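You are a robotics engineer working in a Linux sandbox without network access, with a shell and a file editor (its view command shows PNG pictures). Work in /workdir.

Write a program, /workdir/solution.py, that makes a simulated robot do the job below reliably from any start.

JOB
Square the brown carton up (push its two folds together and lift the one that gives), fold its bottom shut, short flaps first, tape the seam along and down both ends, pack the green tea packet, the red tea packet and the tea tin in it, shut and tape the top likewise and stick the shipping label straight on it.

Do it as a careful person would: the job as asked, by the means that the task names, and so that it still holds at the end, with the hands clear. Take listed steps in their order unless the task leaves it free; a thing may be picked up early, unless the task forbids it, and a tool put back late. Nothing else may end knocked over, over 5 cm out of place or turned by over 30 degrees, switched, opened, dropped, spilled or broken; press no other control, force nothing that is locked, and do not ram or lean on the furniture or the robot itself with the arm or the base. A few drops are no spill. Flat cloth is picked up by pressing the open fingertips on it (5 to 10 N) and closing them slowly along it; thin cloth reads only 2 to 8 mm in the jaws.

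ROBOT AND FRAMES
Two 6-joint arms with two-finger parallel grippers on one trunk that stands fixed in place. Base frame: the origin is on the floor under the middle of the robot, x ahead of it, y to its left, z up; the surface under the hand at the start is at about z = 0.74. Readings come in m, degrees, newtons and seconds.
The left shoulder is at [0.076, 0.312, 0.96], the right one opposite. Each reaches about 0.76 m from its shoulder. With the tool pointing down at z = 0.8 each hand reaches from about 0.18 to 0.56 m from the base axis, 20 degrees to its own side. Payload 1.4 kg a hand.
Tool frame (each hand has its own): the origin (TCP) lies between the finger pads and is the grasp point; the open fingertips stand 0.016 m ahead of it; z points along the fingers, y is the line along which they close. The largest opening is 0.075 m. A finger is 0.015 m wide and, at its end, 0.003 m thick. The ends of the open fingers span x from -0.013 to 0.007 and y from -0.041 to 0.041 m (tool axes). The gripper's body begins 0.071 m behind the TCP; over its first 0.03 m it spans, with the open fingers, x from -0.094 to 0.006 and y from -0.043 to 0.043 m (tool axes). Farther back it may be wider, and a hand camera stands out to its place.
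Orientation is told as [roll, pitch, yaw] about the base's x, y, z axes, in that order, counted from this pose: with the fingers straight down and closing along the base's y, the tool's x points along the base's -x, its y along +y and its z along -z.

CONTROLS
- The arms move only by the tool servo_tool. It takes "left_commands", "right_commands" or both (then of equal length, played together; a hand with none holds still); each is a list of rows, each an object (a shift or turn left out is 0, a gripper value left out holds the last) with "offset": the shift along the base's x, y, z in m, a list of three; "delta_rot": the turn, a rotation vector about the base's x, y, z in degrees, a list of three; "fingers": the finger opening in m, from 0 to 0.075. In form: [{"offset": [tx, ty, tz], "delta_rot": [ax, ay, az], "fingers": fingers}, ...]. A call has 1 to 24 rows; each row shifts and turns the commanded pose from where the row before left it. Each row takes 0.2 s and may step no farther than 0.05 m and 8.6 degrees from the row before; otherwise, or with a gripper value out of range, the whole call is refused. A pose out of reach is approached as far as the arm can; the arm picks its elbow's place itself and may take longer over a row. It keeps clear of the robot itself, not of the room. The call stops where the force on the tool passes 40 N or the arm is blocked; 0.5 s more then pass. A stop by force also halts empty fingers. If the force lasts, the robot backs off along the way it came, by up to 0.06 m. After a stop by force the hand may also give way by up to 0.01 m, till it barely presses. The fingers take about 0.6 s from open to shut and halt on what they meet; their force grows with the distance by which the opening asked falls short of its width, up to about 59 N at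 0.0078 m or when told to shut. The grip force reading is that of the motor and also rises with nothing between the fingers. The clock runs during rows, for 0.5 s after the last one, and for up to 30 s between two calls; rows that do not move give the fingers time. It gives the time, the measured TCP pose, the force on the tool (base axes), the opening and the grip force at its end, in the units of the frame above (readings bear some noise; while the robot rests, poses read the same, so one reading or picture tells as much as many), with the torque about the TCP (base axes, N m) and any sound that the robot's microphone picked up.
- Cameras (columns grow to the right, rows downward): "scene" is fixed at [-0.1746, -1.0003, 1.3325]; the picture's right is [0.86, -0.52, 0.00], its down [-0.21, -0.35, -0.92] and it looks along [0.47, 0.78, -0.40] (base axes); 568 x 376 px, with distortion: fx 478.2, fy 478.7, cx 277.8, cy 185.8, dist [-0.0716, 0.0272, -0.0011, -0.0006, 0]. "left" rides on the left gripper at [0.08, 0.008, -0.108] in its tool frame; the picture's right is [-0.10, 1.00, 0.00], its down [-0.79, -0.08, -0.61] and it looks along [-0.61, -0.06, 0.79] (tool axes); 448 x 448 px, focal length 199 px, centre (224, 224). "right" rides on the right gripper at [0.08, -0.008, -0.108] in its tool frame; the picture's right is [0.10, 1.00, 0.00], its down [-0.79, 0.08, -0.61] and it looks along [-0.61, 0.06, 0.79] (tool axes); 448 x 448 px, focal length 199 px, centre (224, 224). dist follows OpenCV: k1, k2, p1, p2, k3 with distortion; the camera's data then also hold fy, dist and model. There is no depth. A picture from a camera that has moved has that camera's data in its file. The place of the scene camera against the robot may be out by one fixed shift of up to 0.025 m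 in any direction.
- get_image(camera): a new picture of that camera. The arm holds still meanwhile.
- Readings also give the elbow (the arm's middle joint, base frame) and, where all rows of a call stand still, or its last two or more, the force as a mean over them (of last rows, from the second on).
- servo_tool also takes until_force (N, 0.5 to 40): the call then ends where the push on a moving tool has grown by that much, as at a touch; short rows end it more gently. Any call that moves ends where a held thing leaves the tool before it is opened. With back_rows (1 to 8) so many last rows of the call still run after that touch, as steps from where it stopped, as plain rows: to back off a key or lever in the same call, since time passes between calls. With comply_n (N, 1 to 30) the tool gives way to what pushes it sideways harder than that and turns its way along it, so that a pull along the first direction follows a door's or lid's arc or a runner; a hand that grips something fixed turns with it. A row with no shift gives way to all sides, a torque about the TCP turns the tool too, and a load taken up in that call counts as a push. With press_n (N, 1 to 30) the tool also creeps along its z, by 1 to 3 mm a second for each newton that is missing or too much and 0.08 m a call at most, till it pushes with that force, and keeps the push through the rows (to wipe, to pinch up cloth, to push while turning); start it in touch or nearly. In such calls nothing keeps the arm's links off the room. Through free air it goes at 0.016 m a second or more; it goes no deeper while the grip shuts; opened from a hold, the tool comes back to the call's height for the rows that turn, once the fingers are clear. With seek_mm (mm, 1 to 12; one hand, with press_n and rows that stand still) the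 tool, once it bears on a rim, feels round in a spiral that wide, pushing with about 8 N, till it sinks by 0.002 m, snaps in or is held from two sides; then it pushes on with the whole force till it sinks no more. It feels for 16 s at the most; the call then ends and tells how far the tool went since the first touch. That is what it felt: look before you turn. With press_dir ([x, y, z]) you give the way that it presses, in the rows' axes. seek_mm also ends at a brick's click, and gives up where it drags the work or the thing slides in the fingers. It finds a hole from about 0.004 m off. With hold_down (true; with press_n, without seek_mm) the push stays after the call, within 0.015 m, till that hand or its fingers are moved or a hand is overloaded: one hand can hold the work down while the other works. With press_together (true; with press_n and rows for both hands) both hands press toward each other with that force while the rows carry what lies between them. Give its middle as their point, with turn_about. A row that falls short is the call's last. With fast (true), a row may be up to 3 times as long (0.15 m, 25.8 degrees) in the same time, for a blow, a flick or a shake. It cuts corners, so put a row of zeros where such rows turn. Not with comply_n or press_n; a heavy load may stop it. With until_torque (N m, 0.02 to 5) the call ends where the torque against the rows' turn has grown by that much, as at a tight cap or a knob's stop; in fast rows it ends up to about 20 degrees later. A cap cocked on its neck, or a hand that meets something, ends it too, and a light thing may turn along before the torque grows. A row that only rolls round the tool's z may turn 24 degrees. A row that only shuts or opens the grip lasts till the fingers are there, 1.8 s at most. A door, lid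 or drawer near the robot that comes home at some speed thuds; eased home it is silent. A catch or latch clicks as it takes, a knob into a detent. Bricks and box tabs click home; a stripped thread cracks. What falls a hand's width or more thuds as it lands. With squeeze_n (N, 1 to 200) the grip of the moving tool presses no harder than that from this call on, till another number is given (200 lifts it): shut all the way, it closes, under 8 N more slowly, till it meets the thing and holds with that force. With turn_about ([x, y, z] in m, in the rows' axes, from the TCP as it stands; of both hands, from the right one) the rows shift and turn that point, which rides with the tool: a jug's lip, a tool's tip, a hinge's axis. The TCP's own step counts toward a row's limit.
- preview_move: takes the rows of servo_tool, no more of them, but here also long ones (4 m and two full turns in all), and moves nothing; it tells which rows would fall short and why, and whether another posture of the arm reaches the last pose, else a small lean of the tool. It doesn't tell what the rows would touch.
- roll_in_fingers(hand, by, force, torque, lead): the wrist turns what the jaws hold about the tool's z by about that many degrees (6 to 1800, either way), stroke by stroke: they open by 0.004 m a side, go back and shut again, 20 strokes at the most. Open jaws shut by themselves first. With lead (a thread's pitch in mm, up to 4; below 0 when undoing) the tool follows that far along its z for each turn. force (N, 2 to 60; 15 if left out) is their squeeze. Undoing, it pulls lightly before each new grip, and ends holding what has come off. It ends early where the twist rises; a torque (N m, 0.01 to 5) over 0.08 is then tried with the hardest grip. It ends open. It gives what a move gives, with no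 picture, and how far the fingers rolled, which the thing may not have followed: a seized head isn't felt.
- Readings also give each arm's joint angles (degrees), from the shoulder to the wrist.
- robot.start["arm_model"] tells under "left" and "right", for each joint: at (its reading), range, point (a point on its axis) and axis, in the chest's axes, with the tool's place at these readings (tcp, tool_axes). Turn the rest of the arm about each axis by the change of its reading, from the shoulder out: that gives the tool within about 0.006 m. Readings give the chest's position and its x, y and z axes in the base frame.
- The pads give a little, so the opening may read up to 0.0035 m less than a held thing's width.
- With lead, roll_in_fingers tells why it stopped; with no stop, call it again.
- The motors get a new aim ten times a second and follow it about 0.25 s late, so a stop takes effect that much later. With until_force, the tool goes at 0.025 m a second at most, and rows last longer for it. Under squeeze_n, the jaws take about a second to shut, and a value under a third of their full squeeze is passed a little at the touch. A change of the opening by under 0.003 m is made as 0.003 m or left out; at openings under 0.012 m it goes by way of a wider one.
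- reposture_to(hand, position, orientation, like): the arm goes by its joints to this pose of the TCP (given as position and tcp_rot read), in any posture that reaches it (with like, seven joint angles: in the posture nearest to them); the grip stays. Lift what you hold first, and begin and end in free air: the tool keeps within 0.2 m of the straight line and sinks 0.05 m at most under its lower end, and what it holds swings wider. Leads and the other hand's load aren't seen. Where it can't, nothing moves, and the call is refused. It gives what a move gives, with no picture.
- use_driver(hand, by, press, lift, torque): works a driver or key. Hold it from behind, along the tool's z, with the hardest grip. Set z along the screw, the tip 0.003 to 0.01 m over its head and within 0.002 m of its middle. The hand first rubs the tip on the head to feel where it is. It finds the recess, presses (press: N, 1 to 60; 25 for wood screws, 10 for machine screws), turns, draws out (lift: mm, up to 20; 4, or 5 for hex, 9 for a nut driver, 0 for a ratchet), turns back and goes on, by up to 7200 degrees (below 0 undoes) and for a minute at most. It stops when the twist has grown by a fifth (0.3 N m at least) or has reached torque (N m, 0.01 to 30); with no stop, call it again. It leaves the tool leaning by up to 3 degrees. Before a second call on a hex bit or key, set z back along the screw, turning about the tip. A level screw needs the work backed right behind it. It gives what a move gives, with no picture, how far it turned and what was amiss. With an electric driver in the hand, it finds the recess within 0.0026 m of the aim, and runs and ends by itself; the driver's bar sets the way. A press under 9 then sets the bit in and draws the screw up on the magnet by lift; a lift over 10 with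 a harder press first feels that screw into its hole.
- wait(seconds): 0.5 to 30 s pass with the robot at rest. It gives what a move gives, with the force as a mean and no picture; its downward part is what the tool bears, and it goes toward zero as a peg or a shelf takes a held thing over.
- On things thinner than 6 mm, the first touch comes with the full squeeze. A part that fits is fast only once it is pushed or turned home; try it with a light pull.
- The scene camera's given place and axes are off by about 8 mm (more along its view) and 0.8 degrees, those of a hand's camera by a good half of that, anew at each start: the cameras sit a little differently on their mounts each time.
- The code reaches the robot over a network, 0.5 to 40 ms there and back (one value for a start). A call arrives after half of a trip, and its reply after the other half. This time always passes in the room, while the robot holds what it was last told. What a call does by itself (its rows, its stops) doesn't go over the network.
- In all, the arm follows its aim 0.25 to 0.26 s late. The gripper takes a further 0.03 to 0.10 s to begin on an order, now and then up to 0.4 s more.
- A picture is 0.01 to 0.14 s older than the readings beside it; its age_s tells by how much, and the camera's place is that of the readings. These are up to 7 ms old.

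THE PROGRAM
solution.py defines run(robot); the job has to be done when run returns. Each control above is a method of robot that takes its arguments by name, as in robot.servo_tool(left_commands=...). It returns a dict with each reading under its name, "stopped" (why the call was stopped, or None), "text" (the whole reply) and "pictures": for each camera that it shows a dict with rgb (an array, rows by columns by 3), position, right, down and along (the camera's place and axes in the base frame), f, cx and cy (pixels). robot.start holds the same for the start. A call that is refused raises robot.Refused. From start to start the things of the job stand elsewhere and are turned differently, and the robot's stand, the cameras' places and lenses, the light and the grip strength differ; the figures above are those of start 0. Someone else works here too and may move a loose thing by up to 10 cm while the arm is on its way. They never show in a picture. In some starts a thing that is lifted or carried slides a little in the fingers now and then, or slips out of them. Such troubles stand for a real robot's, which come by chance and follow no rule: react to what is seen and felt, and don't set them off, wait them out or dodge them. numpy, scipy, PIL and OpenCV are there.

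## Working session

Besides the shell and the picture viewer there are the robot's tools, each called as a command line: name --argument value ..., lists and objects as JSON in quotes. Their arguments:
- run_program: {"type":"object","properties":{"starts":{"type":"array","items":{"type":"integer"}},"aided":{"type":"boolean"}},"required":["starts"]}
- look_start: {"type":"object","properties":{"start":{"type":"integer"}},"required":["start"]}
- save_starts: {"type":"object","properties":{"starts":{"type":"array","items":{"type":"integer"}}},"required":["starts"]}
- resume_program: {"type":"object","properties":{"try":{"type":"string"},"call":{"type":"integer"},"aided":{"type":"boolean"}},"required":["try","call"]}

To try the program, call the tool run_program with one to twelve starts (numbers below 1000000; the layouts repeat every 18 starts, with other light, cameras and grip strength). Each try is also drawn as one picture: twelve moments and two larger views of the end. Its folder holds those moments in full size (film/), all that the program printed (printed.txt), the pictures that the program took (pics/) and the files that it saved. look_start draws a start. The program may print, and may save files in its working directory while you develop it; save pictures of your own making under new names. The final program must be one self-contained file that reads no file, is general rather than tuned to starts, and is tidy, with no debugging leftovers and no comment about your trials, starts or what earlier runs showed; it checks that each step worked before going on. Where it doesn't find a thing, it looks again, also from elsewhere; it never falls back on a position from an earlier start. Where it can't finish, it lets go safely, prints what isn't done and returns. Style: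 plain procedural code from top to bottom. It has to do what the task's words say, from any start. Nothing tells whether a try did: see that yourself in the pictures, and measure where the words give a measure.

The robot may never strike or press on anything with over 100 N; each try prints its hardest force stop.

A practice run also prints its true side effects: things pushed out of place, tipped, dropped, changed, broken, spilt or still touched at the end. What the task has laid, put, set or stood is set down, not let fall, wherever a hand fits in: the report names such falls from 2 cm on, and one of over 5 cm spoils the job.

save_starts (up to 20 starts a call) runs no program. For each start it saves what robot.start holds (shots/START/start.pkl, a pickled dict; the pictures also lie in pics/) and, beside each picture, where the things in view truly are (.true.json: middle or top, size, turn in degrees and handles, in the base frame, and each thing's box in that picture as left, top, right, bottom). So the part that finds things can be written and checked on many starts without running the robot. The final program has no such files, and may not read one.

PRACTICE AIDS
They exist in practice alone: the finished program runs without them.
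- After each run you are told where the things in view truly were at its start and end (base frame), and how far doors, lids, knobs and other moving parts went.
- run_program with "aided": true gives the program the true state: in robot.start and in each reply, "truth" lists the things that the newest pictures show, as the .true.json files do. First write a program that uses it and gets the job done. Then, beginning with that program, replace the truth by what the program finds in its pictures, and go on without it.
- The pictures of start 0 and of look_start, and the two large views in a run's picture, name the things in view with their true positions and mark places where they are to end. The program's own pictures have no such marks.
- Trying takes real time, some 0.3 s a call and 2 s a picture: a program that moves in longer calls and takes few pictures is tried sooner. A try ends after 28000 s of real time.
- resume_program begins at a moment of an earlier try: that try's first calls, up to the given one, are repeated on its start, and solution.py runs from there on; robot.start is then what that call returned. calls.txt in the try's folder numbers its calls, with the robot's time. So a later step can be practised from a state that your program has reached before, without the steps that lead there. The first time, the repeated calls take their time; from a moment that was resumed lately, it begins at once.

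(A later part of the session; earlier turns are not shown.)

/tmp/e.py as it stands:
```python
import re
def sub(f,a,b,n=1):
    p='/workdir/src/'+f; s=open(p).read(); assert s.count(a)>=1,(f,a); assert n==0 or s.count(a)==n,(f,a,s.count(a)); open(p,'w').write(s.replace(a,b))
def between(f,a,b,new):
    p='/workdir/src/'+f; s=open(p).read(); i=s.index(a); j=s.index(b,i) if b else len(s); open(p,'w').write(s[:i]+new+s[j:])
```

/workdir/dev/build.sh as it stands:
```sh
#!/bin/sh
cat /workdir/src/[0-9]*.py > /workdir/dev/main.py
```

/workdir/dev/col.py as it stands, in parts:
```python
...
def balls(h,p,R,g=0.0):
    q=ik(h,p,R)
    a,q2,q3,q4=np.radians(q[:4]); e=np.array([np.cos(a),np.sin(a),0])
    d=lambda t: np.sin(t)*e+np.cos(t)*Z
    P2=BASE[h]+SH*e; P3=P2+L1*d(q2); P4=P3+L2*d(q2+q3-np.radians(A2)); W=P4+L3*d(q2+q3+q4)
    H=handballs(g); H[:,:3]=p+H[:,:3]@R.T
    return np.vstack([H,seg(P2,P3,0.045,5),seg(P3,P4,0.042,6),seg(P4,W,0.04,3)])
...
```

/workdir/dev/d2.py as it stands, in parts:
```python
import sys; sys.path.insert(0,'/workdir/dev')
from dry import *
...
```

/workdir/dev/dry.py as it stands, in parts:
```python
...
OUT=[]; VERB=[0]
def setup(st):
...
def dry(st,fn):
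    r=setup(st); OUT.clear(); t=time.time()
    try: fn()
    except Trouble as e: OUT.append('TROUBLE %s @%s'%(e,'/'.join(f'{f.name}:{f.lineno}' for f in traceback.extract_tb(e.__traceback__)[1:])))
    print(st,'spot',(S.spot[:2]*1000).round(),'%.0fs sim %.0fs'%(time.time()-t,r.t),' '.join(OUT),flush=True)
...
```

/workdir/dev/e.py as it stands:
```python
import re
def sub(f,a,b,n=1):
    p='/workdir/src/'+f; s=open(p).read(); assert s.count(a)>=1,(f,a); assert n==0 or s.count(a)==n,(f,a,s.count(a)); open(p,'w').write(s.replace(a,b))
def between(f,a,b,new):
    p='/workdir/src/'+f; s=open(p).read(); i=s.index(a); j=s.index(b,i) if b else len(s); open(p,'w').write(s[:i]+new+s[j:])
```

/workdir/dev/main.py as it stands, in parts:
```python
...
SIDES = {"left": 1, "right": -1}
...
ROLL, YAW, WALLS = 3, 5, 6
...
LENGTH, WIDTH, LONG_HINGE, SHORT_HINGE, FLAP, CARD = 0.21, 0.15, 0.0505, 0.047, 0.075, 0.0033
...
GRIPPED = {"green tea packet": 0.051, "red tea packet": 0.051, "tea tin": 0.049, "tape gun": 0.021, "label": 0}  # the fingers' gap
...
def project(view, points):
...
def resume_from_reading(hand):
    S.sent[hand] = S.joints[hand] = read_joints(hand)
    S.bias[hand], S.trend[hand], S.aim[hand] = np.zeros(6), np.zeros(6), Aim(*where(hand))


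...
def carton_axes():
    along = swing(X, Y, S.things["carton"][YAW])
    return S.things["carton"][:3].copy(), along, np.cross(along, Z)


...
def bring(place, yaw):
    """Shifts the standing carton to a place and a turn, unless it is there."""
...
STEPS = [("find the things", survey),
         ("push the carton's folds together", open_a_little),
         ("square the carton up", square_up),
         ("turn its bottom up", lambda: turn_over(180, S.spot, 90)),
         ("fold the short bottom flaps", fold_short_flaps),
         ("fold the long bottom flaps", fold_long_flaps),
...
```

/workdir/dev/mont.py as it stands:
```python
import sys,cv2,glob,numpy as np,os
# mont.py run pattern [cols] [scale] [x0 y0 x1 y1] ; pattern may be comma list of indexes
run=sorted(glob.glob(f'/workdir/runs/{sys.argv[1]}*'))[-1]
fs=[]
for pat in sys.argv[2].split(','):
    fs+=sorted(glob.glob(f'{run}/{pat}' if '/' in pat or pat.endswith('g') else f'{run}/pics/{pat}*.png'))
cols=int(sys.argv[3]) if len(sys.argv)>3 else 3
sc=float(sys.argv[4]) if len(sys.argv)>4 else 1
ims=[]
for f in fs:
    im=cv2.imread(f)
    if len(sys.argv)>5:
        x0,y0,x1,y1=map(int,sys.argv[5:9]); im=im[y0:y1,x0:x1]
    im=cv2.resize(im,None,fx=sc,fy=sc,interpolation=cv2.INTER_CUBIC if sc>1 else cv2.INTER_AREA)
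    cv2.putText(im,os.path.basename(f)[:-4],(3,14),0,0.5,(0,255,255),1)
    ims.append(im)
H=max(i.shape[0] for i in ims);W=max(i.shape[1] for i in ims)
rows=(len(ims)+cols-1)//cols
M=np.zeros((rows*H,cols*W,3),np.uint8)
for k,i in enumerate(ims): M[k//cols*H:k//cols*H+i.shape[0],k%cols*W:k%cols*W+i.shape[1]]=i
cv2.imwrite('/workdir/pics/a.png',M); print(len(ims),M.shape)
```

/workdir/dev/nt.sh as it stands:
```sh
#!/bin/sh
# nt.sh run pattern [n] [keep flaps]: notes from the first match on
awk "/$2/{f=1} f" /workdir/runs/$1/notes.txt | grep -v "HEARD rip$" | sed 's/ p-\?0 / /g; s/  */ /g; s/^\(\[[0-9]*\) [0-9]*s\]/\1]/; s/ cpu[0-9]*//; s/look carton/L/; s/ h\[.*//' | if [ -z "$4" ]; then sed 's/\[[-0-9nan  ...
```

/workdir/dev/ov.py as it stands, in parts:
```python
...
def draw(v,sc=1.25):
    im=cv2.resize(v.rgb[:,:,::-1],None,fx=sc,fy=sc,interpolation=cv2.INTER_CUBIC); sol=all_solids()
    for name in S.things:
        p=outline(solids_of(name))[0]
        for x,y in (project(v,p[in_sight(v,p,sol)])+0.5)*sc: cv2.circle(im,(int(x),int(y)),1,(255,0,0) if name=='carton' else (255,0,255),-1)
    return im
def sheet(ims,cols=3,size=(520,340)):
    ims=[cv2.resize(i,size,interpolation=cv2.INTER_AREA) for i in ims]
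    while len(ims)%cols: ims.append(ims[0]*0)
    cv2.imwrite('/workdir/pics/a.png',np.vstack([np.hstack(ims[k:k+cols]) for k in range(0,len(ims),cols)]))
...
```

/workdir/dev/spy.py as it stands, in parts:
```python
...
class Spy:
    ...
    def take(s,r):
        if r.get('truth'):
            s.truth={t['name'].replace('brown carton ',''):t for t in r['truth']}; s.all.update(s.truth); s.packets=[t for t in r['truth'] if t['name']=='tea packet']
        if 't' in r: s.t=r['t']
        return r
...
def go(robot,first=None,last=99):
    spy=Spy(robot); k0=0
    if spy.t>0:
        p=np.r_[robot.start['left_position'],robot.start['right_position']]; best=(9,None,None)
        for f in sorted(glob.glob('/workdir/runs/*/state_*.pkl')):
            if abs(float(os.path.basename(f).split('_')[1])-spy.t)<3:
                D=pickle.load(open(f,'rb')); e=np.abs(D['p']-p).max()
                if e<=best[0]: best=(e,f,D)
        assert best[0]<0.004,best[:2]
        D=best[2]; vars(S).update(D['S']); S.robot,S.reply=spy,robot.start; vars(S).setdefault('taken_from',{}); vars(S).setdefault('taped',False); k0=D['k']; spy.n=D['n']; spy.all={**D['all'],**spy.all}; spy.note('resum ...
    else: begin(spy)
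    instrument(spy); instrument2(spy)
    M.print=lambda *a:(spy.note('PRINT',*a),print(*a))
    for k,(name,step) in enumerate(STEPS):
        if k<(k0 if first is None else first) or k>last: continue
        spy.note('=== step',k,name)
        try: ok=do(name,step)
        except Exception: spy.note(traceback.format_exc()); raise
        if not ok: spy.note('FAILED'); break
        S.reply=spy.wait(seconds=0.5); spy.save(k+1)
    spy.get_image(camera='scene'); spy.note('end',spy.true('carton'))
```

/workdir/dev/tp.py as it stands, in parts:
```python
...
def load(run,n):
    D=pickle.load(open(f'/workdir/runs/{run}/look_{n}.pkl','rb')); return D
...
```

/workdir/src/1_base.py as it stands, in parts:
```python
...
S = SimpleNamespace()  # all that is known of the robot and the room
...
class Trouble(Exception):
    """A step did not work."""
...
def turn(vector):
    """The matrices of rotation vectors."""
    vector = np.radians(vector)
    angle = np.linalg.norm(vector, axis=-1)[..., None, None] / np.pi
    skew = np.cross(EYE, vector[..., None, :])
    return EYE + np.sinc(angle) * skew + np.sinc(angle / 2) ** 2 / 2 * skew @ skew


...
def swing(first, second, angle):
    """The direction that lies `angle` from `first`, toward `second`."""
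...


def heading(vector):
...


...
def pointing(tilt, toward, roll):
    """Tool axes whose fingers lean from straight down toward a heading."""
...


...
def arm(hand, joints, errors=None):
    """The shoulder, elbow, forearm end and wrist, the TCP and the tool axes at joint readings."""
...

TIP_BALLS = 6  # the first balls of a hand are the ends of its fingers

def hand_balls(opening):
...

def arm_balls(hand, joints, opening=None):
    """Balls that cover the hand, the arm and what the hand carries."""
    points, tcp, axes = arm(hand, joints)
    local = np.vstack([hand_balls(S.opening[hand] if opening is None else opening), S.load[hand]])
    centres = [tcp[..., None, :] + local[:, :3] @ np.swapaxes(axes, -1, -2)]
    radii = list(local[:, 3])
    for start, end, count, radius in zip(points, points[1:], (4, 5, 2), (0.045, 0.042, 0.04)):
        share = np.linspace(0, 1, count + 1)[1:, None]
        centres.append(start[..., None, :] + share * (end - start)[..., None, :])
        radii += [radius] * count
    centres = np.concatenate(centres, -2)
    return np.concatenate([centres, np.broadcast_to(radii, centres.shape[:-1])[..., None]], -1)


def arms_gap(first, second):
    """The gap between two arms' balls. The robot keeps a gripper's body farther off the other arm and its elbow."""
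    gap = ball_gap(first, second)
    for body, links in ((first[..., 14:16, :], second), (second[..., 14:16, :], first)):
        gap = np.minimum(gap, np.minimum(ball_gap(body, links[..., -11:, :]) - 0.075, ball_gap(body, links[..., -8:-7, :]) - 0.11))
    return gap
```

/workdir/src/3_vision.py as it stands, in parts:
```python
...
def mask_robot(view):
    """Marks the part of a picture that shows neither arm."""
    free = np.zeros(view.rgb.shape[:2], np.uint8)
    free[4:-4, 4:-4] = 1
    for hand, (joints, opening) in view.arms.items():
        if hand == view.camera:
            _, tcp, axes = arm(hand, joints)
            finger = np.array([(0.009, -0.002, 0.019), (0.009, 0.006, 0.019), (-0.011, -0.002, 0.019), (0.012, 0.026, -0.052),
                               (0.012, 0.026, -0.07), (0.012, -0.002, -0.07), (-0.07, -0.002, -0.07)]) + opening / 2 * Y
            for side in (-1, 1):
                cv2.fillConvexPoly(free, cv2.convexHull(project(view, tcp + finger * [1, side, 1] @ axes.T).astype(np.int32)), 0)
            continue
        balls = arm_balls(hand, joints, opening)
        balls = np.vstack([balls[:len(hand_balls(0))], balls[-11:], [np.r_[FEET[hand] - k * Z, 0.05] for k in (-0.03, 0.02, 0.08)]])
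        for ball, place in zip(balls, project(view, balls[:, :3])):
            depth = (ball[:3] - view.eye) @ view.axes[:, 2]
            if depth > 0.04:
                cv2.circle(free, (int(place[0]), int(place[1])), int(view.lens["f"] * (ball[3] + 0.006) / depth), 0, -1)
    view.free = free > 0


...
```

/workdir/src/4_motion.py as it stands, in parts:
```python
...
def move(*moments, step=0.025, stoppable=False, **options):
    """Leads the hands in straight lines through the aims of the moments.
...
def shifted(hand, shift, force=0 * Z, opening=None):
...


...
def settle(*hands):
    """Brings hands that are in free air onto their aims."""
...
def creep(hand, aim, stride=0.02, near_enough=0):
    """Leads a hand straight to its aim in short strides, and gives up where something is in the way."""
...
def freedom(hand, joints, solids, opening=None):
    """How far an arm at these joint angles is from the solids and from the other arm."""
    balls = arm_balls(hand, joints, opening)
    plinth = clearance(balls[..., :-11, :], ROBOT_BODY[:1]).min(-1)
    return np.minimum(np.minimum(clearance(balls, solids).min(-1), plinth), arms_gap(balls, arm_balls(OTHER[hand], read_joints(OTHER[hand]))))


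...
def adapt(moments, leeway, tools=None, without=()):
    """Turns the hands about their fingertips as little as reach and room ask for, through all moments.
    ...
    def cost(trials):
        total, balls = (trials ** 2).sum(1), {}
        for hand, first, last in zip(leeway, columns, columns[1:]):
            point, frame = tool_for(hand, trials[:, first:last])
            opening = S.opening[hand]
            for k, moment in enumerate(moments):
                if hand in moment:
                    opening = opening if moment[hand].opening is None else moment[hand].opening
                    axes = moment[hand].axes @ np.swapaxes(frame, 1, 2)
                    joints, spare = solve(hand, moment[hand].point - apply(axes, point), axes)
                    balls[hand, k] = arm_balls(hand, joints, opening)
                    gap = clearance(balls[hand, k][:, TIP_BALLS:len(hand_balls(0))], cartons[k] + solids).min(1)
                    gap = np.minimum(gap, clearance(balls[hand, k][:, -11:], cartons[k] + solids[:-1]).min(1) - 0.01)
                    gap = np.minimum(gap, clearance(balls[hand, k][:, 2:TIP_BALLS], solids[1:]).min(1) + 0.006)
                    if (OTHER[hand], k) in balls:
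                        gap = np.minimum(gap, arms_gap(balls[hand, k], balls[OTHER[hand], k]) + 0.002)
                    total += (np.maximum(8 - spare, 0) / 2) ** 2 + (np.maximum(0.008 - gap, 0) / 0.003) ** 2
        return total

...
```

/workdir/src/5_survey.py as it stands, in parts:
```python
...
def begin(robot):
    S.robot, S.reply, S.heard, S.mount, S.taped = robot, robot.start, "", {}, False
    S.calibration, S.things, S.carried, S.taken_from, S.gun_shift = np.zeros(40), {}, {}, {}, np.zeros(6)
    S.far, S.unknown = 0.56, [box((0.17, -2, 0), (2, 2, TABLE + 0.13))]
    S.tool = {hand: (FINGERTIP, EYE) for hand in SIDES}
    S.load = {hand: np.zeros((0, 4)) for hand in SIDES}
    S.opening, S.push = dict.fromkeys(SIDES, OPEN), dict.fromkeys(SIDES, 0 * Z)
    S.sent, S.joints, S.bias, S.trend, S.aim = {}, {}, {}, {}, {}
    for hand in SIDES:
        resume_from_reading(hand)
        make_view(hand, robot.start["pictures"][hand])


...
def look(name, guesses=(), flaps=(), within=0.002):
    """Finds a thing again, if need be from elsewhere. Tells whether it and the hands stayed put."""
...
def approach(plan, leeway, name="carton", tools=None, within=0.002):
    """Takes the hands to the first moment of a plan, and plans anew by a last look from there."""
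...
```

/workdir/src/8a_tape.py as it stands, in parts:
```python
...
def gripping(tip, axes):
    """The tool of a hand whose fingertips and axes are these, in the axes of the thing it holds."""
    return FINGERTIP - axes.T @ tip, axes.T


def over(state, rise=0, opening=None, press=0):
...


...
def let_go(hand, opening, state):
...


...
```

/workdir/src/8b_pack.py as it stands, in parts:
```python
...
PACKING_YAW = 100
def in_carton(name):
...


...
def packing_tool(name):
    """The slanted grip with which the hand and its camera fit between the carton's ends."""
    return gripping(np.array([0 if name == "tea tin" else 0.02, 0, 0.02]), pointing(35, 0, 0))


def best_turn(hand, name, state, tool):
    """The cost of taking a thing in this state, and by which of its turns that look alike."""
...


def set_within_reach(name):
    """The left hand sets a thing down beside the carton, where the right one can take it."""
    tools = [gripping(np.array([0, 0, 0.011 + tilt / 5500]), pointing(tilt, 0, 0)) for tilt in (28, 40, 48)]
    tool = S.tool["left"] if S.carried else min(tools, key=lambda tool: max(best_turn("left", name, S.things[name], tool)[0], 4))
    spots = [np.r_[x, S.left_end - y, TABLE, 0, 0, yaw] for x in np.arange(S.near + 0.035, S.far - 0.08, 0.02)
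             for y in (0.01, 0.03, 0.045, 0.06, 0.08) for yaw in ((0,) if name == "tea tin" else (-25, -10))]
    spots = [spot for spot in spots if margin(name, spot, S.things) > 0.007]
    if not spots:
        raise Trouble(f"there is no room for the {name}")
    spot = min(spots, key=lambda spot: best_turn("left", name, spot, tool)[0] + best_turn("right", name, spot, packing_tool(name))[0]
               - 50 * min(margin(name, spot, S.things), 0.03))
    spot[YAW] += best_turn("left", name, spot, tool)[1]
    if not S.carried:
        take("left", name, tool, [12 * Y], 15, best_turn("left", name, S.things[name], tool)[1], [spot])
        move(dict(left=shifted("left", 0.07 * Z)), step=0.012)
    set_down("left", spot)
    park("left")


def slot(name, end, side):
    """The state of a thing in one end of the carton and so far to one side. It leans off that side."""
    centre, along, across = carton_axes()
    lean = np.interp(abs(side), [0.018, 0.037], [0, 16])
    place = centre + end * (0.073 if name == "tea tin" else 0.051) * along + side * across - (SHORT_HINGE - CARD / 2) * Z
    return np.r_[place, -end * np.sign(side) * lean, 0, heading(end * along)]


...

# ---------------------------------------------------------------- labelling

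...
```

```bash
cd /workdir; grep -n "def carton_axes" -A7 src/*.py | cut -d- -f3-; python - <<'E'
import sys; sys.path.insert(0,'/workdir/dev')
from e import *
f='1_base.py'
sub(f,'TIP_BALLS = 6  # the first balls of a hand are the ends of its fingers',"# An arm's balls: first the fingers' ends, then the rest of the hand with the wrist's motor, its load, and last the links.\nTIP_BALLS, HAND_BALLS, LINK_BALLS = 6, 23, 11")
between(f,'def arm_balls(hand','def arms_gap','''def arm_balls(hand, joints, opening=None):
    """Balls that cover the hand, the arm and what the hand carries."""
    points, tcp, axes = arm(hand, joints)
    local = np.vstack([hand_balls(S.opening[hand] if opening is None else opening), [0, 0, 0, 0.035], S.load[hand]])
    centres = [tcp[..., None, :] + local[:, :3] @ np.swapaxes(axes, -1, -2)]
    centres[0][..., HAND_BALLS - 1, :] = points[-1] - 0.066 * swing(axes[..., 0], -axes[..., 1], joints[..., 5:])
    radii = list(local[:, 3])
    for start, end, count, radius in zip(points, points[1:], (4, 5, 2), (0.045, 0.042, 0.04)):
        share = np.linspace(0, 1, count + 1)[1:, None]
        centres.append(start[..., None, :] + share * (end - start)[..., None, :])
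        radii += [radius] * count
    centres = np.concatenate(centres, -2)
    return np.concatenate([centres, np.broadcast_to(radii, centres.shape[:-1])[..., None]], -1)


''')
sub(f,'links[..., -11:, :]','links[..., -LINK_BALLS:, :]')
sub('3_vision.py','balls[:len(hand_balls(0))], balls[-11:]','balls[:HAND_BALLS], balls[-LINK_BALLS:]')
f='4_motion.py'
sub(f,'balls[..., :-11, :]','balls[..., :-LINK_BALLS, :]')
sub(f,'TIP_BALLS:len(hand_balls(0))]','TIP_BALLS:HAND_BALLS]')
sub(f,'[:, -11:]','[:, -LINK_BALLS:]')
f='8b_pack.py'
sub(f,'''    return gripping(np.array([0 if name == "tea tin" else 0.02, 0, 0.02]), pointing(35, 0, 0))''','''    return gripping(np.array([0, 0, 0.026] if name == "tea tin" else [0.017, 0, 0.02]), pointing(35, 0, 0))''')
between(f,'def slot(name','# ---------------------------------------------------------------- labelling','''def slot(name, end, far):
    """The state of a thing in one end of the carton: at its far side, leaning off that, or upright before that place."""
    centre, along, across = carton_axes()
    side, lean = (0.042, 19) if far else (-0.02, 0)
    place = centre + end * (0.069 if name == "tea tin" else 0.0535) * along + side * across - (SHORT_HINGE - CARD / 2) * Z
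    return np.r_[place, -end * lean, 0, heading(end * along)]


def lowering(name, end, far):
    state = slot(name, end, far)
    above, inside, down = (over(state, rise) for rise in (0.205, 0.11, 0.002 + 0.00045 * abs(state[ROLL])))
    return [dict(right=aim) for aim in (above._replace(axes=turn(-10 * Y) @ above.axes), inside, down)]


def put_in(name):
    """Takes a thing and sets it down in a free slot, first in those at the far side."""
    if "right" not in S.carried:
        if S.carried or best_turn("right", name, S.things[name], packing_tool(name))[0] > 12:
            set_within_reach(name)
        take("right", name, packing_tool(name), [], 20, best_turn("right", name, S.things[name], packing_tool(name))[1])
        move(dict(right=shifted("right", 0.08 * Z)), step=0.012)
    free = [(end, far) for end in (-1, 1) for far in (True, False) if (end, far) not in S.slots]
    end, far = sorted(free, key=lambda place: adapt(lowering(name, *place), {"right": []})[0] - 60 * place[1])[S.attempt // 2]
    above, inside, down = approach(lambda: lowering(name, end, far), {"right": []})
    move(above)
    settle("right")
    creep("right", inside["right"])
    creep("right", down["right"], 0.015, 0.012)
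    let_go("right", GRIPPED[name] + 0.008, slot(name, end, far))
    S.slots.append((end, far))
    S.bias["right"] *= 0.5
    move(inside, above, step=0.015)


def pack(name):
    if not S.carried:
        bring(S.packing_spot, PACKING_YAW)
        look(name, within=0.008)
    if S.carried or not in_carton(name):
        put_in(name)
        look(name, within=0.005)
    if not in_carton(name):
        raise Trouble(f"the {name} is not in the carton")
    del S.things[name]


''')
sub('5_survey.py','S.robot, S.reply, S.heard, S.mount, S.taped = robot, robot.start, "", {}, False','S.robot, S.reply, S.heard, S.mount, S.taped, S.slots = robot, robot.start, "", {}, False, []')
E
sed -i "s/vars(S).setdefault('taped',False);/vars(S).setdefault('taped',False); vars(S).setdefault('slots',[]);/" dev/spy.py; grep -n "hand_balls(0)\|ITEMS" src/*.py | cut -c1-150; cat dev/d2.py dev/all.sh dev/f.sh
```

```text
src/6_square.py:7:def carton_axes():
    along = swing(X, Y, S.things["carton"][YAW])
    return S.things["carton"][:3].copy(), along, np.cross(along, Z)


def placed(point, yaw, roll=None):
    """The carton's state when it stands at another place."""
    state = S.things["carton"].copy()
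src/2_things.py:10:ITEMS = ("green tea packet", "red tea packet", "tea tin")
src/5_survey.py:62:    for name in ("carton", "feeder") + ITEMS:
src/5_survey.py:75:        for name in ("carton", "feeder", "tape gun") + ITEMS:
src/9_run.py:11:         *[(f"pack the {name}", lambda name=name: pack(name)) for name in ITEMS],
import sys; sys.path.insert(0,'/workdir/dev')
from dry import *
import os
A,B=map(int,os.environ.get('K','1,99').split(','))
def f():
    if A>2: S.things['carton'][WALLS]=90; S.things['carton']=placed(S.spot if A<8 else S.packing_spot,90 if A<8 else 100,90 if A==3 else 180 if A<8 else 360)
    if A>4: S.things['carton'][BOTTOM[2:]]=88
    if A>5: S.things['carton'][BOTTOM[:2]]=53 if A==6 else 90
    if A==7: S.things['carton'][YAW]=122
    if A>10:
        for n in ITEMS: S.things[n][:2]=S.spot[:2]
    if A>11: S.things['carton'][TOP[2:]]=88
    if A>12: S.things['carton'][TOP[:2]]=53 if A==13 else 90
    if A>13: S.things["carton"][YAW]=122; S.things["carton"][:2]=S.taping_spot[:2]
    if os.environ.get('RETRY'): S.things['carton'][BOTTOM[:2]]=53,35
    S.things['carton']=resting('carton',S.things['carton'])
    for k,(n,s) in enumerate(STEPS):
        if A<=k<=B: OUT.append('#%d'%k); s()
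for st in map(int,sys.argv[1:]): dry(st,f)
#!/bin/sh
sh /workdir/dev/build.sh; (python $1 0 1 2 3 4 5 6 7 16 > /tmp/o1 2>&1 &  python $1 8 9 10 11 12 13 14 15 17 > /tmp/o2 2>&1; wait); cat /tmp/o1 /tmp/o2 | cut -c1-${2:-260}
sed 's/#[0-9]* \(#\)/\1/g; s/#[0-9]* \(#\)/\1/g;s/#[0-9]* \(#\)/\1/g; s/#[0-9]* \(#\)/\1/g; s/ [0-9]*s sim [0-9]*s//; s/ #[0-9]*$//'
```

```bash
cd /workdir; cat dev/dry.py | head -60; time K=8,10 sh dev/all.sh dev/d2.py 300 | sh dev/f.sh
```

```text
"""dry run: dry.py first last layouts..."""
import sys,time,copy,traceback; sys.path.insert(0,'/workdir/dev')
from fake import *
L=pickle.load(open('/workdir/dev/layouts_old.pkl','rb'))
OUT=[]; VERB=[0]
def setup(st):
    vars(S).clear(); r=Fake(st); begin(r); D=copy.deepcopy(L[st])
    for k in('things','calibration','information'): setattr(S,k,D[k])
    g=S.things['tape gun']; g[:3]+=axes_of(g)@[0.228,-0.036,0]; g[2]=GUN_HEIGHT; lay_out(); S.attempt=0
    for h in SIDES:
        q=np.array([SIDES[h]*15,-25,105,60,90,0.]); r.P[h]=list(arm(h,q,NOMINAL)[1:])
    S.reply=r.rep()
    for h in SIDES: resume_from_reading(h)
    return r
def who(): return '/'.join(f.name for f in traceback.extract_stack() if f.filename.endswith('main.py') and f.name not in('play','move','approach','follow','travel','do','turn_hands'))
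def look2(name,guesses=(),flaps=(),within=0):
    S.views=[]
    if len(guesses)==1: S.things[name]=guesses[0].copy()
    return True
M.look=look2
_hold=M.hold
def hold2(hand,name,*a):
    S.robot.w[hand]=GRIPPED[name]; return _hold(hand,name,*a)
M.hold=hold2
M.loaded=lambda h,j,f:j
_adapt=M.adapt
def adapt2(*a,**k):
    r=_adapt(*a,**k)
    if who().split('/')[-1]!='adapt' and (r[0]>3 or VERB[0]): OUT.append('%s:c%.0f'%(who().split('/')[-1],r[0]))
    return r
M.adapt=adapt2
_play=M.play
def play2(paths,openings,**o):
    for h,p in paths.items():
        p=np.array(p); b=arm_balls(h,p); sp=np.minimum(p-LOWEST,HIGHEST-p).min()
        n=len(hand_balls(0))
        gap=clearance(np.concatenate([b[:,TIP_BALLS:n],b[:,-11:]],1),room(['carton'])).min()
        ob=arm_balls(OTHER[h],np.array(paths.get(OTHER[h],[read_joints(OTHER[h])])))
        g2=arms_gap(b,ob).min()
        if (sp<1 or gap<0.001 or g2<0.001) and not (OUT and OUT[-1].startswith('%s:%s['%(who().split('/')[-1],h[0]))): OUT.append('%s:%s[sp%.0f room%.0f arm%.0f]'%(who().split('/')[-1],h[0],sp,gap*1000,g2*1000))
    return _play(paths,openings,**o)
M.play=play2
_sw=M.set_within_reach
def sw2(name):
    _sw(name); OUT.append('RELAY%s'%(S.things[name][[0,1,5]]*[1000,1000,1]).round())
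M.set_within_reach=sw2
def dry(st,fn):
    r=setup(st); OUT.clear(); t=time.time()
    try: fn()
    except Trouble as e: OUT.append('TROUBLE %s @%s'%(e,'/'.join(f'{f.name}:{f.lineno}' for f in traceback.extract_tb(e.__traceback__)[1:])))
    print(st,'spot',(S.spot[:2]*1000).round(),'%.0fs sim %.0fs'%(time.time()-t,r.t),' '.join(OUT),flush=True)
def explain(moments,tools):
    out=[]
    for k,m in enumerate(moments):
        cs=solids_of('carton',m.get('carton')); balls={}
        for h in SIDES:
            if h in m and h in tools:
                p,f=tools[h]; ax=m[h].axes@f.T; j,sp=solve(h,m[h].point-ax@p,ax)
                op=[mm[h].opening for mm in moments[:k+1] if h in mm and mm[h].opening is not None]
                b=balls[h]=arm_balls(h,j,op[-1] if op else None); n=len(hand_balls(0)); o=[]
0 spot [420. -96.] #8 RELAY[340. -11. -10.]
1 spot [ 420. -197.]
2 spot [420. -93.] #8 RELAY[336. -28. -10.]
3 spot [ 420. -186.]
4 spot [ 480. -297.]
5 spot [ 420. -103.] #8 RELAY[353. -38. -10.]
6 spot [ 420. -246.]
7 spot [ 370. -141.] #8 RELAY[352. -56. -10.] #9 RELAY[352. -56. -10.]
16 spot [414. -97.] #8 RELAY[345. -32. -10.]
8 spot [ 420. -103.] #8 RELAY[357. -18. -10.]
9 spot [ 425. -229.] #8 take:c3{} RELAY[385. -94. -10.] #9 RELAY[385. -94. -10.] #10 RELAY[ 385. -114.  300.]
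10 spot [ 412. -166.] #8 RELAY[341. -66. -10.] #9 RELAY[341. -66. -10.]
11 spot [ 424. -148.] #8 RELAY[504. -63. -10.]
12 spot [ 420. -195.] #8 RELAY[ 361. -110.  -10.]
13 spot [ 382. -191.] #8 RELAY[ 347. -106.  -10.] #9 RELAY[ 347. -106.  -10.]
14 spot [ 439. -161.] #8 RELAY[399. -76. -10.]
15 spot [ 420. -143.] #8 RELAY[344. -78. -10.] #9 RELAY[344. -78. -10.]
17 spot [ 419. -111.] #8 RELAY[325. -26. -25.] #9 take:c13{}
real	0m39.987s
user	0m58.037s
sys	0m0.930s
```

```bash
cd /workdir; sed -n 60,90p dev/dry.py; sed -i 's/n=len(hand_balls(0))/n=HAND_BALLS/g' dev/dry.py; cat > dev/d3.py <<'E'
"""d3.py RUN nextstep last: dry run from a saved state"""
import sys; sys.path.insert(0,'/workdir/dev')
from dry import *
import glob,os
VERB[0]=int(os.environ.get('V',0))
for run in sys.argv[3:]:
    A,B=int(sys.argv[1]),int(sys.argv[2]); fs=glob.glob(f'/workdir/runs/{run}/state_*_{A}.pkl')
    if not fs: continue
    D=pickle.load(open(fs[0],'rb'))['S']
    def f():
        for k,v in D.items():
            if k not in('sent','joints','bias','trend','aim','opening','push'): setattr(S,k,v)
        for h in SIDES: resume_from_reading(h)
        for k,(n,s) in enumerate(STEPS):
            if A<=k<=B: OUT.append('#%d'%k); s()
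    dry(int(run.split('start')[1])%18,f)
E
V=1 python dev/d3.py 8 10 072_start61 072_start58 072_start55 072_start63| cut -c1-1200
```

```text
                b=balls[h]=arm_balls(h,j,op[-1] if op else None); n=len(hand_balls(0)); o=[]
                if sp<5: o.append('sp%.0f(j%d)'%(sp,np.argmin(np.minimum(j-LOWEST,HIGHEST-j))))
                names={**{n_:solids_of(n_) for n_ in S.things if n_!='carton' and n_ not in S.carried.values()},'carton':cs,'room':room(list(S.things))}
                for nm,so in names.items():
                    g=clearance(b[TIP_BALLS:n],so); g2=clearance(b[-11:],so).min()-0.01
                    if g.min()<0.004: o.append('%s%.0f(b%d)'%(nm[:6],g.min()*1000,g.argmin()+TIP_BALLS))
                    if g2<0.004: o.append('arm-%s%.0f'%(nm[:6],g2*1000))
                if len(balls)==2 and arms_gap(*balls.values())<0.003: o.append("hands%.0f"%(1000*arms_gap(*balls.values())))
                if o: out.append('%d%s:%s'%(k,h[0],','.join(o)))
    return ' '.join(out)
def adapt3(moments,*a,**k):
    r=_adapt(moments,*a,**k)
    if (r[0]>3 or VERB[0]) and 'turn_hands' in [f.name for f in traceback.extract_stack()]: OUT.append('%s:c%.0f{%s}'%(who().split('/')[-1],r[0],explain(moments,r[1]) if r[0]>6 else ''))
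    return r
M.adapt=adapt3
7 spot [ 371. -142.] 2s sim 12s #8 take:c46{} set_down:c88{0l:sp-11(j2)} TROUBLE the left hand cannot reach @f:15/<lambda>:2080/pack:1975/put_in:1954/sw2:45/set_within_reach:1932/set_down:1680/approach:1211/travel:878
4 spot [ 481. -298.] 1s sim 117s #8 take:c0{} put_in:c0{} #9 take:c0{} put_in:c0{} #10 take:c0{} put_in:c0{}
1 spot [ 420. -197.] 1s sim 121s #8 take:c0{} put_in:c0{} #9 take:c0{} put_in:c0{} #10 take:c0{} put_in:c0{}
9 spot [ 425. -230.] 11s sim 205s #8 take:c1{} set_down:c0{} RELAY[ 565. -130.  -25.] take:c0{} put_in:c0{} #9 take:c4{} set_down:c0{} RELAY[ 565. -130.  -25.] take:c0{} put_in:c0{} #10 take:c0{} set_down:c0{} RELAY[ 385. -115.  300.] take:c0{} put_in:c0{}
```

```bash
cd /workdir; cat > /tmp/t.py <<'E'
import sys; sys.path.insert(0,'/workdir/dev')
from dry import *
import glob
D=pickle.load(open(glob.glob('/workdir/runs/072_start61/state_*_8.pkl')[0],'rb'))['S']
setup(7)
for k,v in D.items():
    if k not in('sent','joints','bias','trend','aim','opening','push'): setattr(S,k,v)
name='green tea packet'
for xy in ((0.291,0.194),(0.27,0.21),(0.3,0.25),(0.33,0.15)):
  S.things[name][:2]=xy
  print(xy,[(t,round(best_turn('left',name,S.things[name],gripping(np.array([0,0,0.011+t/5500]),pointing(t,0,0)))[0])) for t in (0,10,16,22,28,40,48)])
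print({n:(S.things[n][:2]*1000).round() for n in S.things})
E
python /tmp/t.py
```

```text
(0.291, 0.194) [(0, 0), (10, 0), (16, 26), (22, 84), (28, 183), (40, 368), (48, 372)]
(0.27, 0.21) [(0, 0), (10, 2), (16, 26), (22, 84), (28, 183), (40, 538), (48, 401)]
(0.3, 0.25) [(0, 99), (10, 100), (16, 100), (22, 100), (28, 145), (40, 269), (48, 354)]
(0.33, 0.15) [(0, 0), (10, 0), (16, 0), (22, 0), (28, 4), (40, 38), (48, 60)]
{'feeder': array([459., 113.]), 'red tea packet': array([290.,  34.]), 'carton': array([ 368., -250.]), 'tape gun': array([ 529., -566.]), 'green tea packet': array([330., 150.]), 'tea tin': array([291., 115.]), 'tea board': array([391., 115.]), 'gun board': array([ 383., -551.])}
```

```bash
cd /workdir; python - <<'E'
import sys; sys.path.insert(0,'/workdir/dev')
from e import *
sub('8b_pack.py','for tilt in (28, 40, 48)]','for tilt in (28, 40, 48, 16, 4)]')
E
sh dev/build.sh; V=1 python dev/d3.py 8 10 072_start61 | cut -c1-600; sh dev/nt.sh 072_start63 "step 15" 30 | cut -c1-200; n=$(grep -m1 "step 15" runs/072_start63/notes.txt | sed 's/\[\([0-9]*\) .*/\1/'); grep -v " pic " runs/072_start63/log.txt | awk -v a=$n '{n=substr($1,2)+0; if(n>=a+8&&n<=a+30)print}' | sed 's/ ([0-9]* -[0-9]* 79.*//' | cut -c1-120; ls runs/072_start63/pics/*.png | tail -22 | xargs -n1 basename | tr '\n' ' '
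```

```text
7 spot [ 371. -142.] 4s sim 174s #8 take:c0{} set_down:c0{} RELAY[393. -57. -10.] take:c0{} put_in:c0{} #9 take:c0{} set_down:c0{} RELAY[393. -57. -10.] take:c0{} put_in:c0{} #10 take:c0{} put_in:c0{}
[994] === step 15 stick the label on
[997] look feeder 2.0 sl 0.69 (459 59 748) r0 y171.9 TRUE (449 61 823) y82.0 t0
[1003] look feeder 1.2 slr 0.59 (461 64 746) r0 y172.7 TRUE (449 61 823) y82.0 t0
[1013] PRINT Could not stick the label on: the fingers missed the label.
[1022] look feeder 0.6 slr 0.68 (467 72 748) r0 y180.6 TRUE (456 72 823) y91.0 t0
[1022] adapt 17.9
[1028] look feeder 0.6 slr 0.67 (467 72 748) r0 y180.4 TRUE (456 72 823) y91.0 t0
[1033] PRINT Could not stick the label on: something is in the right hand's way.
[1042] look feeder 0.6 slr 0.65 (467 72 748) r0 y180.4 TRUE (456 72 823) y91.0 t0
[1042] adapt 17.9
[1047] look feeder 0.6 slr 0.67 (467 72 748) r0 y180.3 TRUE (456 72 823) y91.0 t0
[1052] PRINT Could not stick the label on: something is in the right hand's way.
[1054] FAILED
[1055] end (418 -234 792) r0 y121.7 w89.8 
[1003 1425s] ##   look feeder 1.2 slr 0.59 (461 64 746) r0 p0 y172.7 TRUE (449 61 823) y82.0 t0 cpu1
[1004 1426s] stick_label/fetch_label/move r e=[-4 -1 -2]/1 F=[0 0 2] g30
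[1005 1427s] tick_label/fetch_label/settle/move r e=[1 0 1]/1 F=[-4 -2  3] g30
[1006 1428s] tick_label/fetch_label/settle/move r e=[2 0 1]/1 F=[-4 -2  2] g30
[1007 1428s] tick_label/fetch_label/settle/move r e=[1 0 0]/0 F=[-4 -1  3] g30
[1008 1430s] stick_label/fetch_label/creep/move r e=[-1  0 -5]/1 F=[ 5  2 -4] g30
[1009 1430s] stick_label/fetch_label/creep/move r e=[ 0  0 -1]/1 F=[ 5  1 -3] g30
[1010 1431s] stick_label/fetch_label/creep/move r e=[ 0  0 -1]/0 F=[ 4  1 -3] g30
[1011 1438s] stick_label/fetch_label/hold/grip r e=[ 3  8 14]/5 F=[ 2  8 -3] g7
[1012 1439s] stick_label/fetch_label/hold/grip r e=[ 3  8 15]/5 F=[ 2  8 -2] g7
[1013 1440s] stick_label/fetch_label/hold/grip r e=[4 1 0]/2 F=[ 0 -1 -2] g22
[1013 1440s] ## PRINT Could not stick the label on: the fingers missed the label.
[1014 1442s] back_off l e=[ 1 -2 53]/1 F=[-4  3 -1] g0 r e=[ -3 -10  24]/6 F=[  6   1 -13] g23
[1015 1444s] back_off l e=[-1  3 48]/1 F=[-3  2 -3] g0 r e=[ 1  5 76]/5 F=[ 0  0 -2] g22
[1016 1446s] n_feeder/glance/face/travel/follow l e=[-4  2 -3]/2 F=[0 0 1] g0
[1017 1447s] _label/label_on_feeder/glance/wait
[1019 1448s] stick_label/fetch_label/look/wait
[1022 1448s] ##   look feeder 0.6 slr 0.68 (467 72 748) r0 p0 y180.6 TRUE (456 72 823) y91.0 t0 cpu1
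[1022 1448s] ##   adapt 17.9 cpu0
[1023 1455s] fetch_label/approach/travel/follow r e=[ 26 -37 171]/55 F=[ 3  0 -2] g30
[1024 1458s] fetch_label/approach/travel/follow r e=[-2  0  4]/1 F=[ 0 -1  3] g30
882_left.png 883_right.png 885_scene.png 886_left.png 889_scene.png 890_left.png 891_right.png 894_scene.png 895_left.png 896_right.png 911_scene.png 912_left.png 913_right.png 917_scene.png 918_left.png 919_right.png 934_scene.png 935_left.png 936_right.png 986_scene.png 987_right.png 999_scene.png 
```

```bash
cd /workdir; ls runs/072_start63/pics/ | grep -E "^1[0-9]{3}.*png" | tr '\n' ' '; sed -n '/^SHAPES/,/^GRIPPED/p' src/2_things.py | cut -c1-220; python - <<'E'
import sys; sys.path.insert(0,'/workdir/dev')
from ov import *
ims=[]
for n in ('1003','1028'):
    D=load('072_start63',n)
    for v in D['views']:
        im=draw(v,2.0); c=(project(v,S.things['feeder'][None,:3]+[0,0,.06])[0]*2).astype(int); x0=np.clip(c[0]-260,0,im.shape[1]-520); y0=np.clip(c[1]-200,0,im.shape[0]-400)
        ims.append(im[y0:y0+400,x0:x0+520])
sheet(ims,3,(520,400))
E
```

```text
1000_left.png 1001_right.png 1006_scene.png 1007_left.png 1008_right.png 1023_scene.png 1024_left.png 1025_right.png 1028_scene.png 1029_left.png 1033_scene.png 1034_left.png 1035_right.png 1050_left.png 1052_scene.png 1053_left.png 1054_right.png 1058_scene.png 1059_left.png 1060_right.png 1070_left.png 1072_scene.png 1073_left.png 1074_right.png 1077_scene.png 1078_left.png 1079_right.png 1087_scene.png SHAPES = {
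    "green tea packet": [box((-0.0475, -0.026, 0), (0.0475, 0.026, 0.04), "green")],
    "red tea packet": [box((-0.0475, -0.026, 0), (0.0475, 0.026, 0.04), "red")],
    "tea tin": [disc(0, 0, 0, 0.041, 0.025, "yellow")],
    "feeder": [box((-0.023, -0.059, 0), (0.084, 0.059, 0.0735), "black"), box((-0.057, -0.038, 0.0735), (0.057, 0.038, 0.0755), "white")],
    "label": [box((-0.057, -0.038, -0.0005), (0.057, 0.038, 0.0005), "white")],
    "tea board": [box((-0.165, -0.11, 0), (0.165, 0.11, 0.008), "card")],
    "gun board": [box((-0.165, -0.1, 0), (0.165, 0.1, 0.008), "card")],
    "tape gun": [box((-0.29, 0.0255, -0.019), (-0.166, 0.0465, 0.0155), "red"),  # the handle; the roller is the origin
                 disc(-0.1055, 0.0608, -0.022, 0.0245, 0.0536, "tape"),
                 disc(-0.1055, 0.0608, 0.021, 0.0259, 0.0368, "red"),
                 disc(0, 0, -0.024, 0.025, 0.012, None)],
}
ROBOT_BODY = [box((-0.07, -0.4, 0.76), (0.17, 0.4, 0.852)), box((-0.06, -0.03, 0.852), (0, 0.03, 1.5))]


def carton_plates(state):
    """Each wall followed by its bottom and top flap: front, back, left, right."""
    short, outward = swing(-X, Y, state[WALLS]), swing(Y, X, state[WALLS])
    walls = [(-WIDTH / 2 * short, X, -Y, LENGTH, LONG_HINGE), (WIDTH / 2 * short, X, Y, LENGTH, LONG_HINGE),
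             (LENGTH / 2 * X, short, outward, WIDTH, SHORT_HINGE), (-LENGTH / 2 * X, short, -outward, WIDTH, SHORT_HINGE)]
    plates = []
    for (middle, along, out, length, hinge), bottom, top in zip(walls, state[BOTTOM], state[TOP]):
        middle = middle + CARD / 2 * out
        plates.append(Solid(middle, np.array([along, out, Z]).T, (length / 2, CARD / 2, hinge), "card"))
        for up, angle in ((-Z, bottom), (Z, top)):
            reach = swing(up, -out, angle)
            plates.append(Solid(middle + hinge * up + FLAP / 2 * reach, np.array([along, swing(out, up, angle), reach]).T,
                                (length / 2 - 0.003, CARD / 2, FLAP / 2), "card"))
    return plates


def axes_of(state):
    return turn(state[YAW] * Z) @ turn(state[4] * Y) @ turn(state[ROLL] * X)


def state_of(point, axes):
    return np.r_[point, Rotation.from_matrix(axes).as_euler("xyz", degrees=True)]


def solids_of(name, state=None):
    state = S.things[name] if state is None else state
    axes = axes_of(state)
    shape = carton_plates(state) if name == "carton" else SHAPES[name]
    return [s._replace(centre=state[:3] + axes @ s.centre, axes=axes @ s.axes) for s in shape]


def resting(name, state):
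    """The state raised or lowered till the thing stands on the table."""
    state = state.copy()
    state[2] += TABLE - corners(solids_of(name, state))[:, 2].min()
    return state


def all_solids(without=()):
    return [s for name in S.things if name not in without for s in solids_of(name)]


@lru_cache(None)
def rim(half, is_round):
    """Points on the edges of a box or a disc, each with the edge's direction."""
    if is_round:
        angles = np.linspace(0, 360, int(half[0] * 700), endpoint=False)[:, None]
        return np.vstack([np.hstack([half[0] * swing(X, Y, angles) + up * half[2] * Z, swing(Y, -X, angles)]) for up in (-1, 1)])
    rows = []
    for axis in range(3):
        count = int(half[axis] / 0.005)
        for first, second in ((-1, -1), (-1, 1), (1, -1), (1, 1)):
            rows += [np.r_[np.roll([(2 * k + 1) / count - 1, first, second], axis) * half, EYE[axis]] for k in range(count)]
    return np.array(rows)


def outline(solids):
    rims = [rim(s.half, s.round) for s in solids]
    return (np.vstack([s.centre + r[:, :3] @ s.axes.T for s, r in zip(solids, rims)]),
            np.vstack([r[:, 3:] @ s.axes.T for s, r in zip(solids, rims)]))


def hidden(eye, points, solids):
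    """Which points lie behind or in one of the solids."""
    covered = np.zeros(len(points), bool)
    for s in solids:
        start, ray, half = (eye - s.centre) @ s.axes, (points - eye) @ s.axes + 1e-12, np.array(s.half) - 0.0004
        first, second = (-half - start) / ray, (half - start) / ray
        enter, leave = np.minimum(first, second), np.maximum(first, second)
        if s.round:
            square = (ray[:, :2] ** 2).sum(1)
            nearest = -ray[:, :2] @ start[:2] / square
            chord = np.sqrt(np.maximum(nearest ** 2 - (start[:2] @ start[:2] - half[0] ** 2) / square, 0))
            enter[:, 0], leave[:, 0] = nearest - chord, nearest + chord
        covered |= enter.max(1) < np.minimum(leave.min(1), 1)
    return covered
```

View /workdir/pics/a.png

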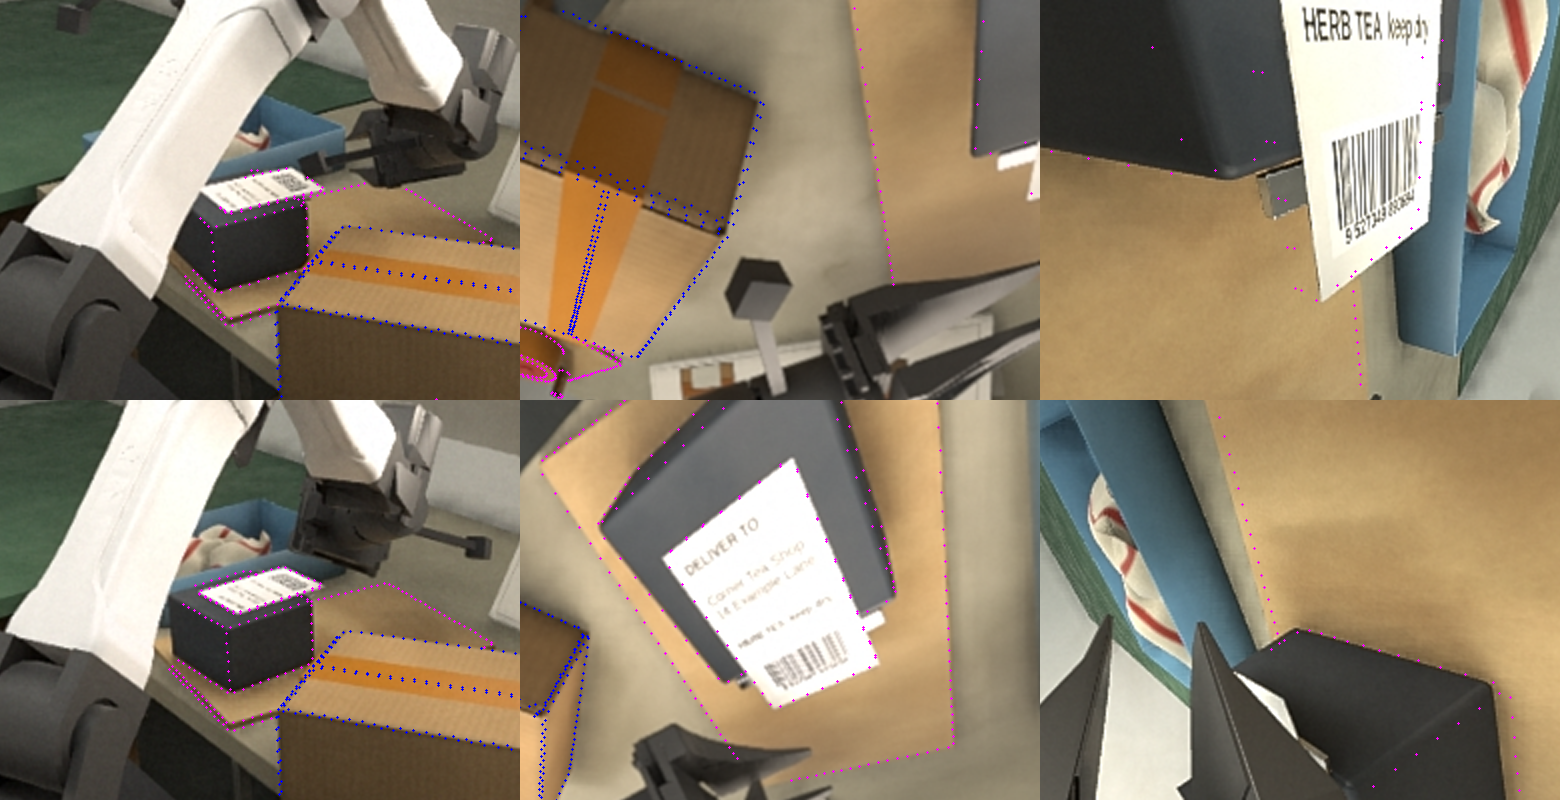

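```bash
cd /workdir; cat dev/sv2.py; ls shots | tr '\n' ' '; tail -12 runs/072_start70/notes.txt | cut -c1-160; cat dev/wrapper.py; python dev/mont.py 072_start70 '000_scene,008,054' 3 1
```

```text
"""offline survey of a run without a state file"""
import sys; sys.path.insert(0,'/workdir/dev')
from sv import *
run=sys.argv[1]; n=run.split('start')[1]
st=pickle.load(open(f'/workdir/shots/{n}/start.pkl','rb')); begin(SimpleNamespace(start=st))
print(S.mount['left'][0],S.mount['right'][0])
dst=f'/workdir/runs/{run}/state_9999.{sys.argv[2]}_0_1.pkl'; pickle.dump(dict(S={a:b for a,b in vars(S).items() if a not in('robot','reply')}),open(dst,'wb'))
V,D,done=views_of(run,int(sys.argv[2])); os.remove(dst)
f0=M.fit
def f1(*a,**k):
    r=f0(*a,**k); print('  fit',{k[:5]:float(round(v,2)) for k,v in r[0].items()},spy.fmt(S.things['carton'])[:30] if 'carton' in S.things else ''); return r
M.fit=f1
f=recognise(V); print({k:float(round(v,2)) for k,v in f.items()}); print(spy.fmt(S.things['carton']),'stray',' '.join('%.0f'%np.sqrt(np.mean((v.error/PICTURE_DOUBT)**2)) for v in V))
print(S.calibration[11:17],S.calibration[28:34])
ov.sheet([ov.draw(v) for v in V],4,(400,260))
0 1 10 11 12 13 14 15 16 17 2 3 4 5 52 6 7 8 9   File "/workdir/dev/main.py", line 1065, in recognise
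    align(view, slack)
    ~~~~~^^^^^^^^^^^^^
  File "/workdir/dev/main.py", line 551, in align
    view.error = -anneal(lambda moves, blur: sum(evidence(view, feature, view.eye, moves, blur) for feature in shown),
                  ~~~~~~^^^^^^^^^^^^^^^^^^^^^^^^^^^^^^^^^^^^^^^^^^^^^^^^^^^^^^^^^^^^^^^^^^^^^^^^^^^^^^^^^^^^^^^^^^^^^^
                         moves, np.minimum(np.sqrt(np.diag(spread)) / 4, [0.0015] * 3 + [0.3] * 3))[0]
                         ^^^^^^^^^^^^^^^^^^^^^^^^^^^^^^^^^^^^^^^^^^^^^^^^^^^^^^^^^^^^^^^^^^^^^^^^^^
  File "/workdir/dev/main.py", line 524, in anneal
    scores = np.concatenate([score(part, blur) for part in np.array_split(moves, len(moves) // 500 + 1)])
ValueError: zero-dimensional arrays cannot be concatenated

import sys; sys.path.insert(0,'/workdir/dev')
import spy
def run(robot): spy.go(robot)
3 (376, 1704, 3)
```

save_starts --starts '[70]'

```text
shots/70: start.pkl, pics/000_scene.true.json, pics/000_right.true.json, pics/000_left.true.json
```

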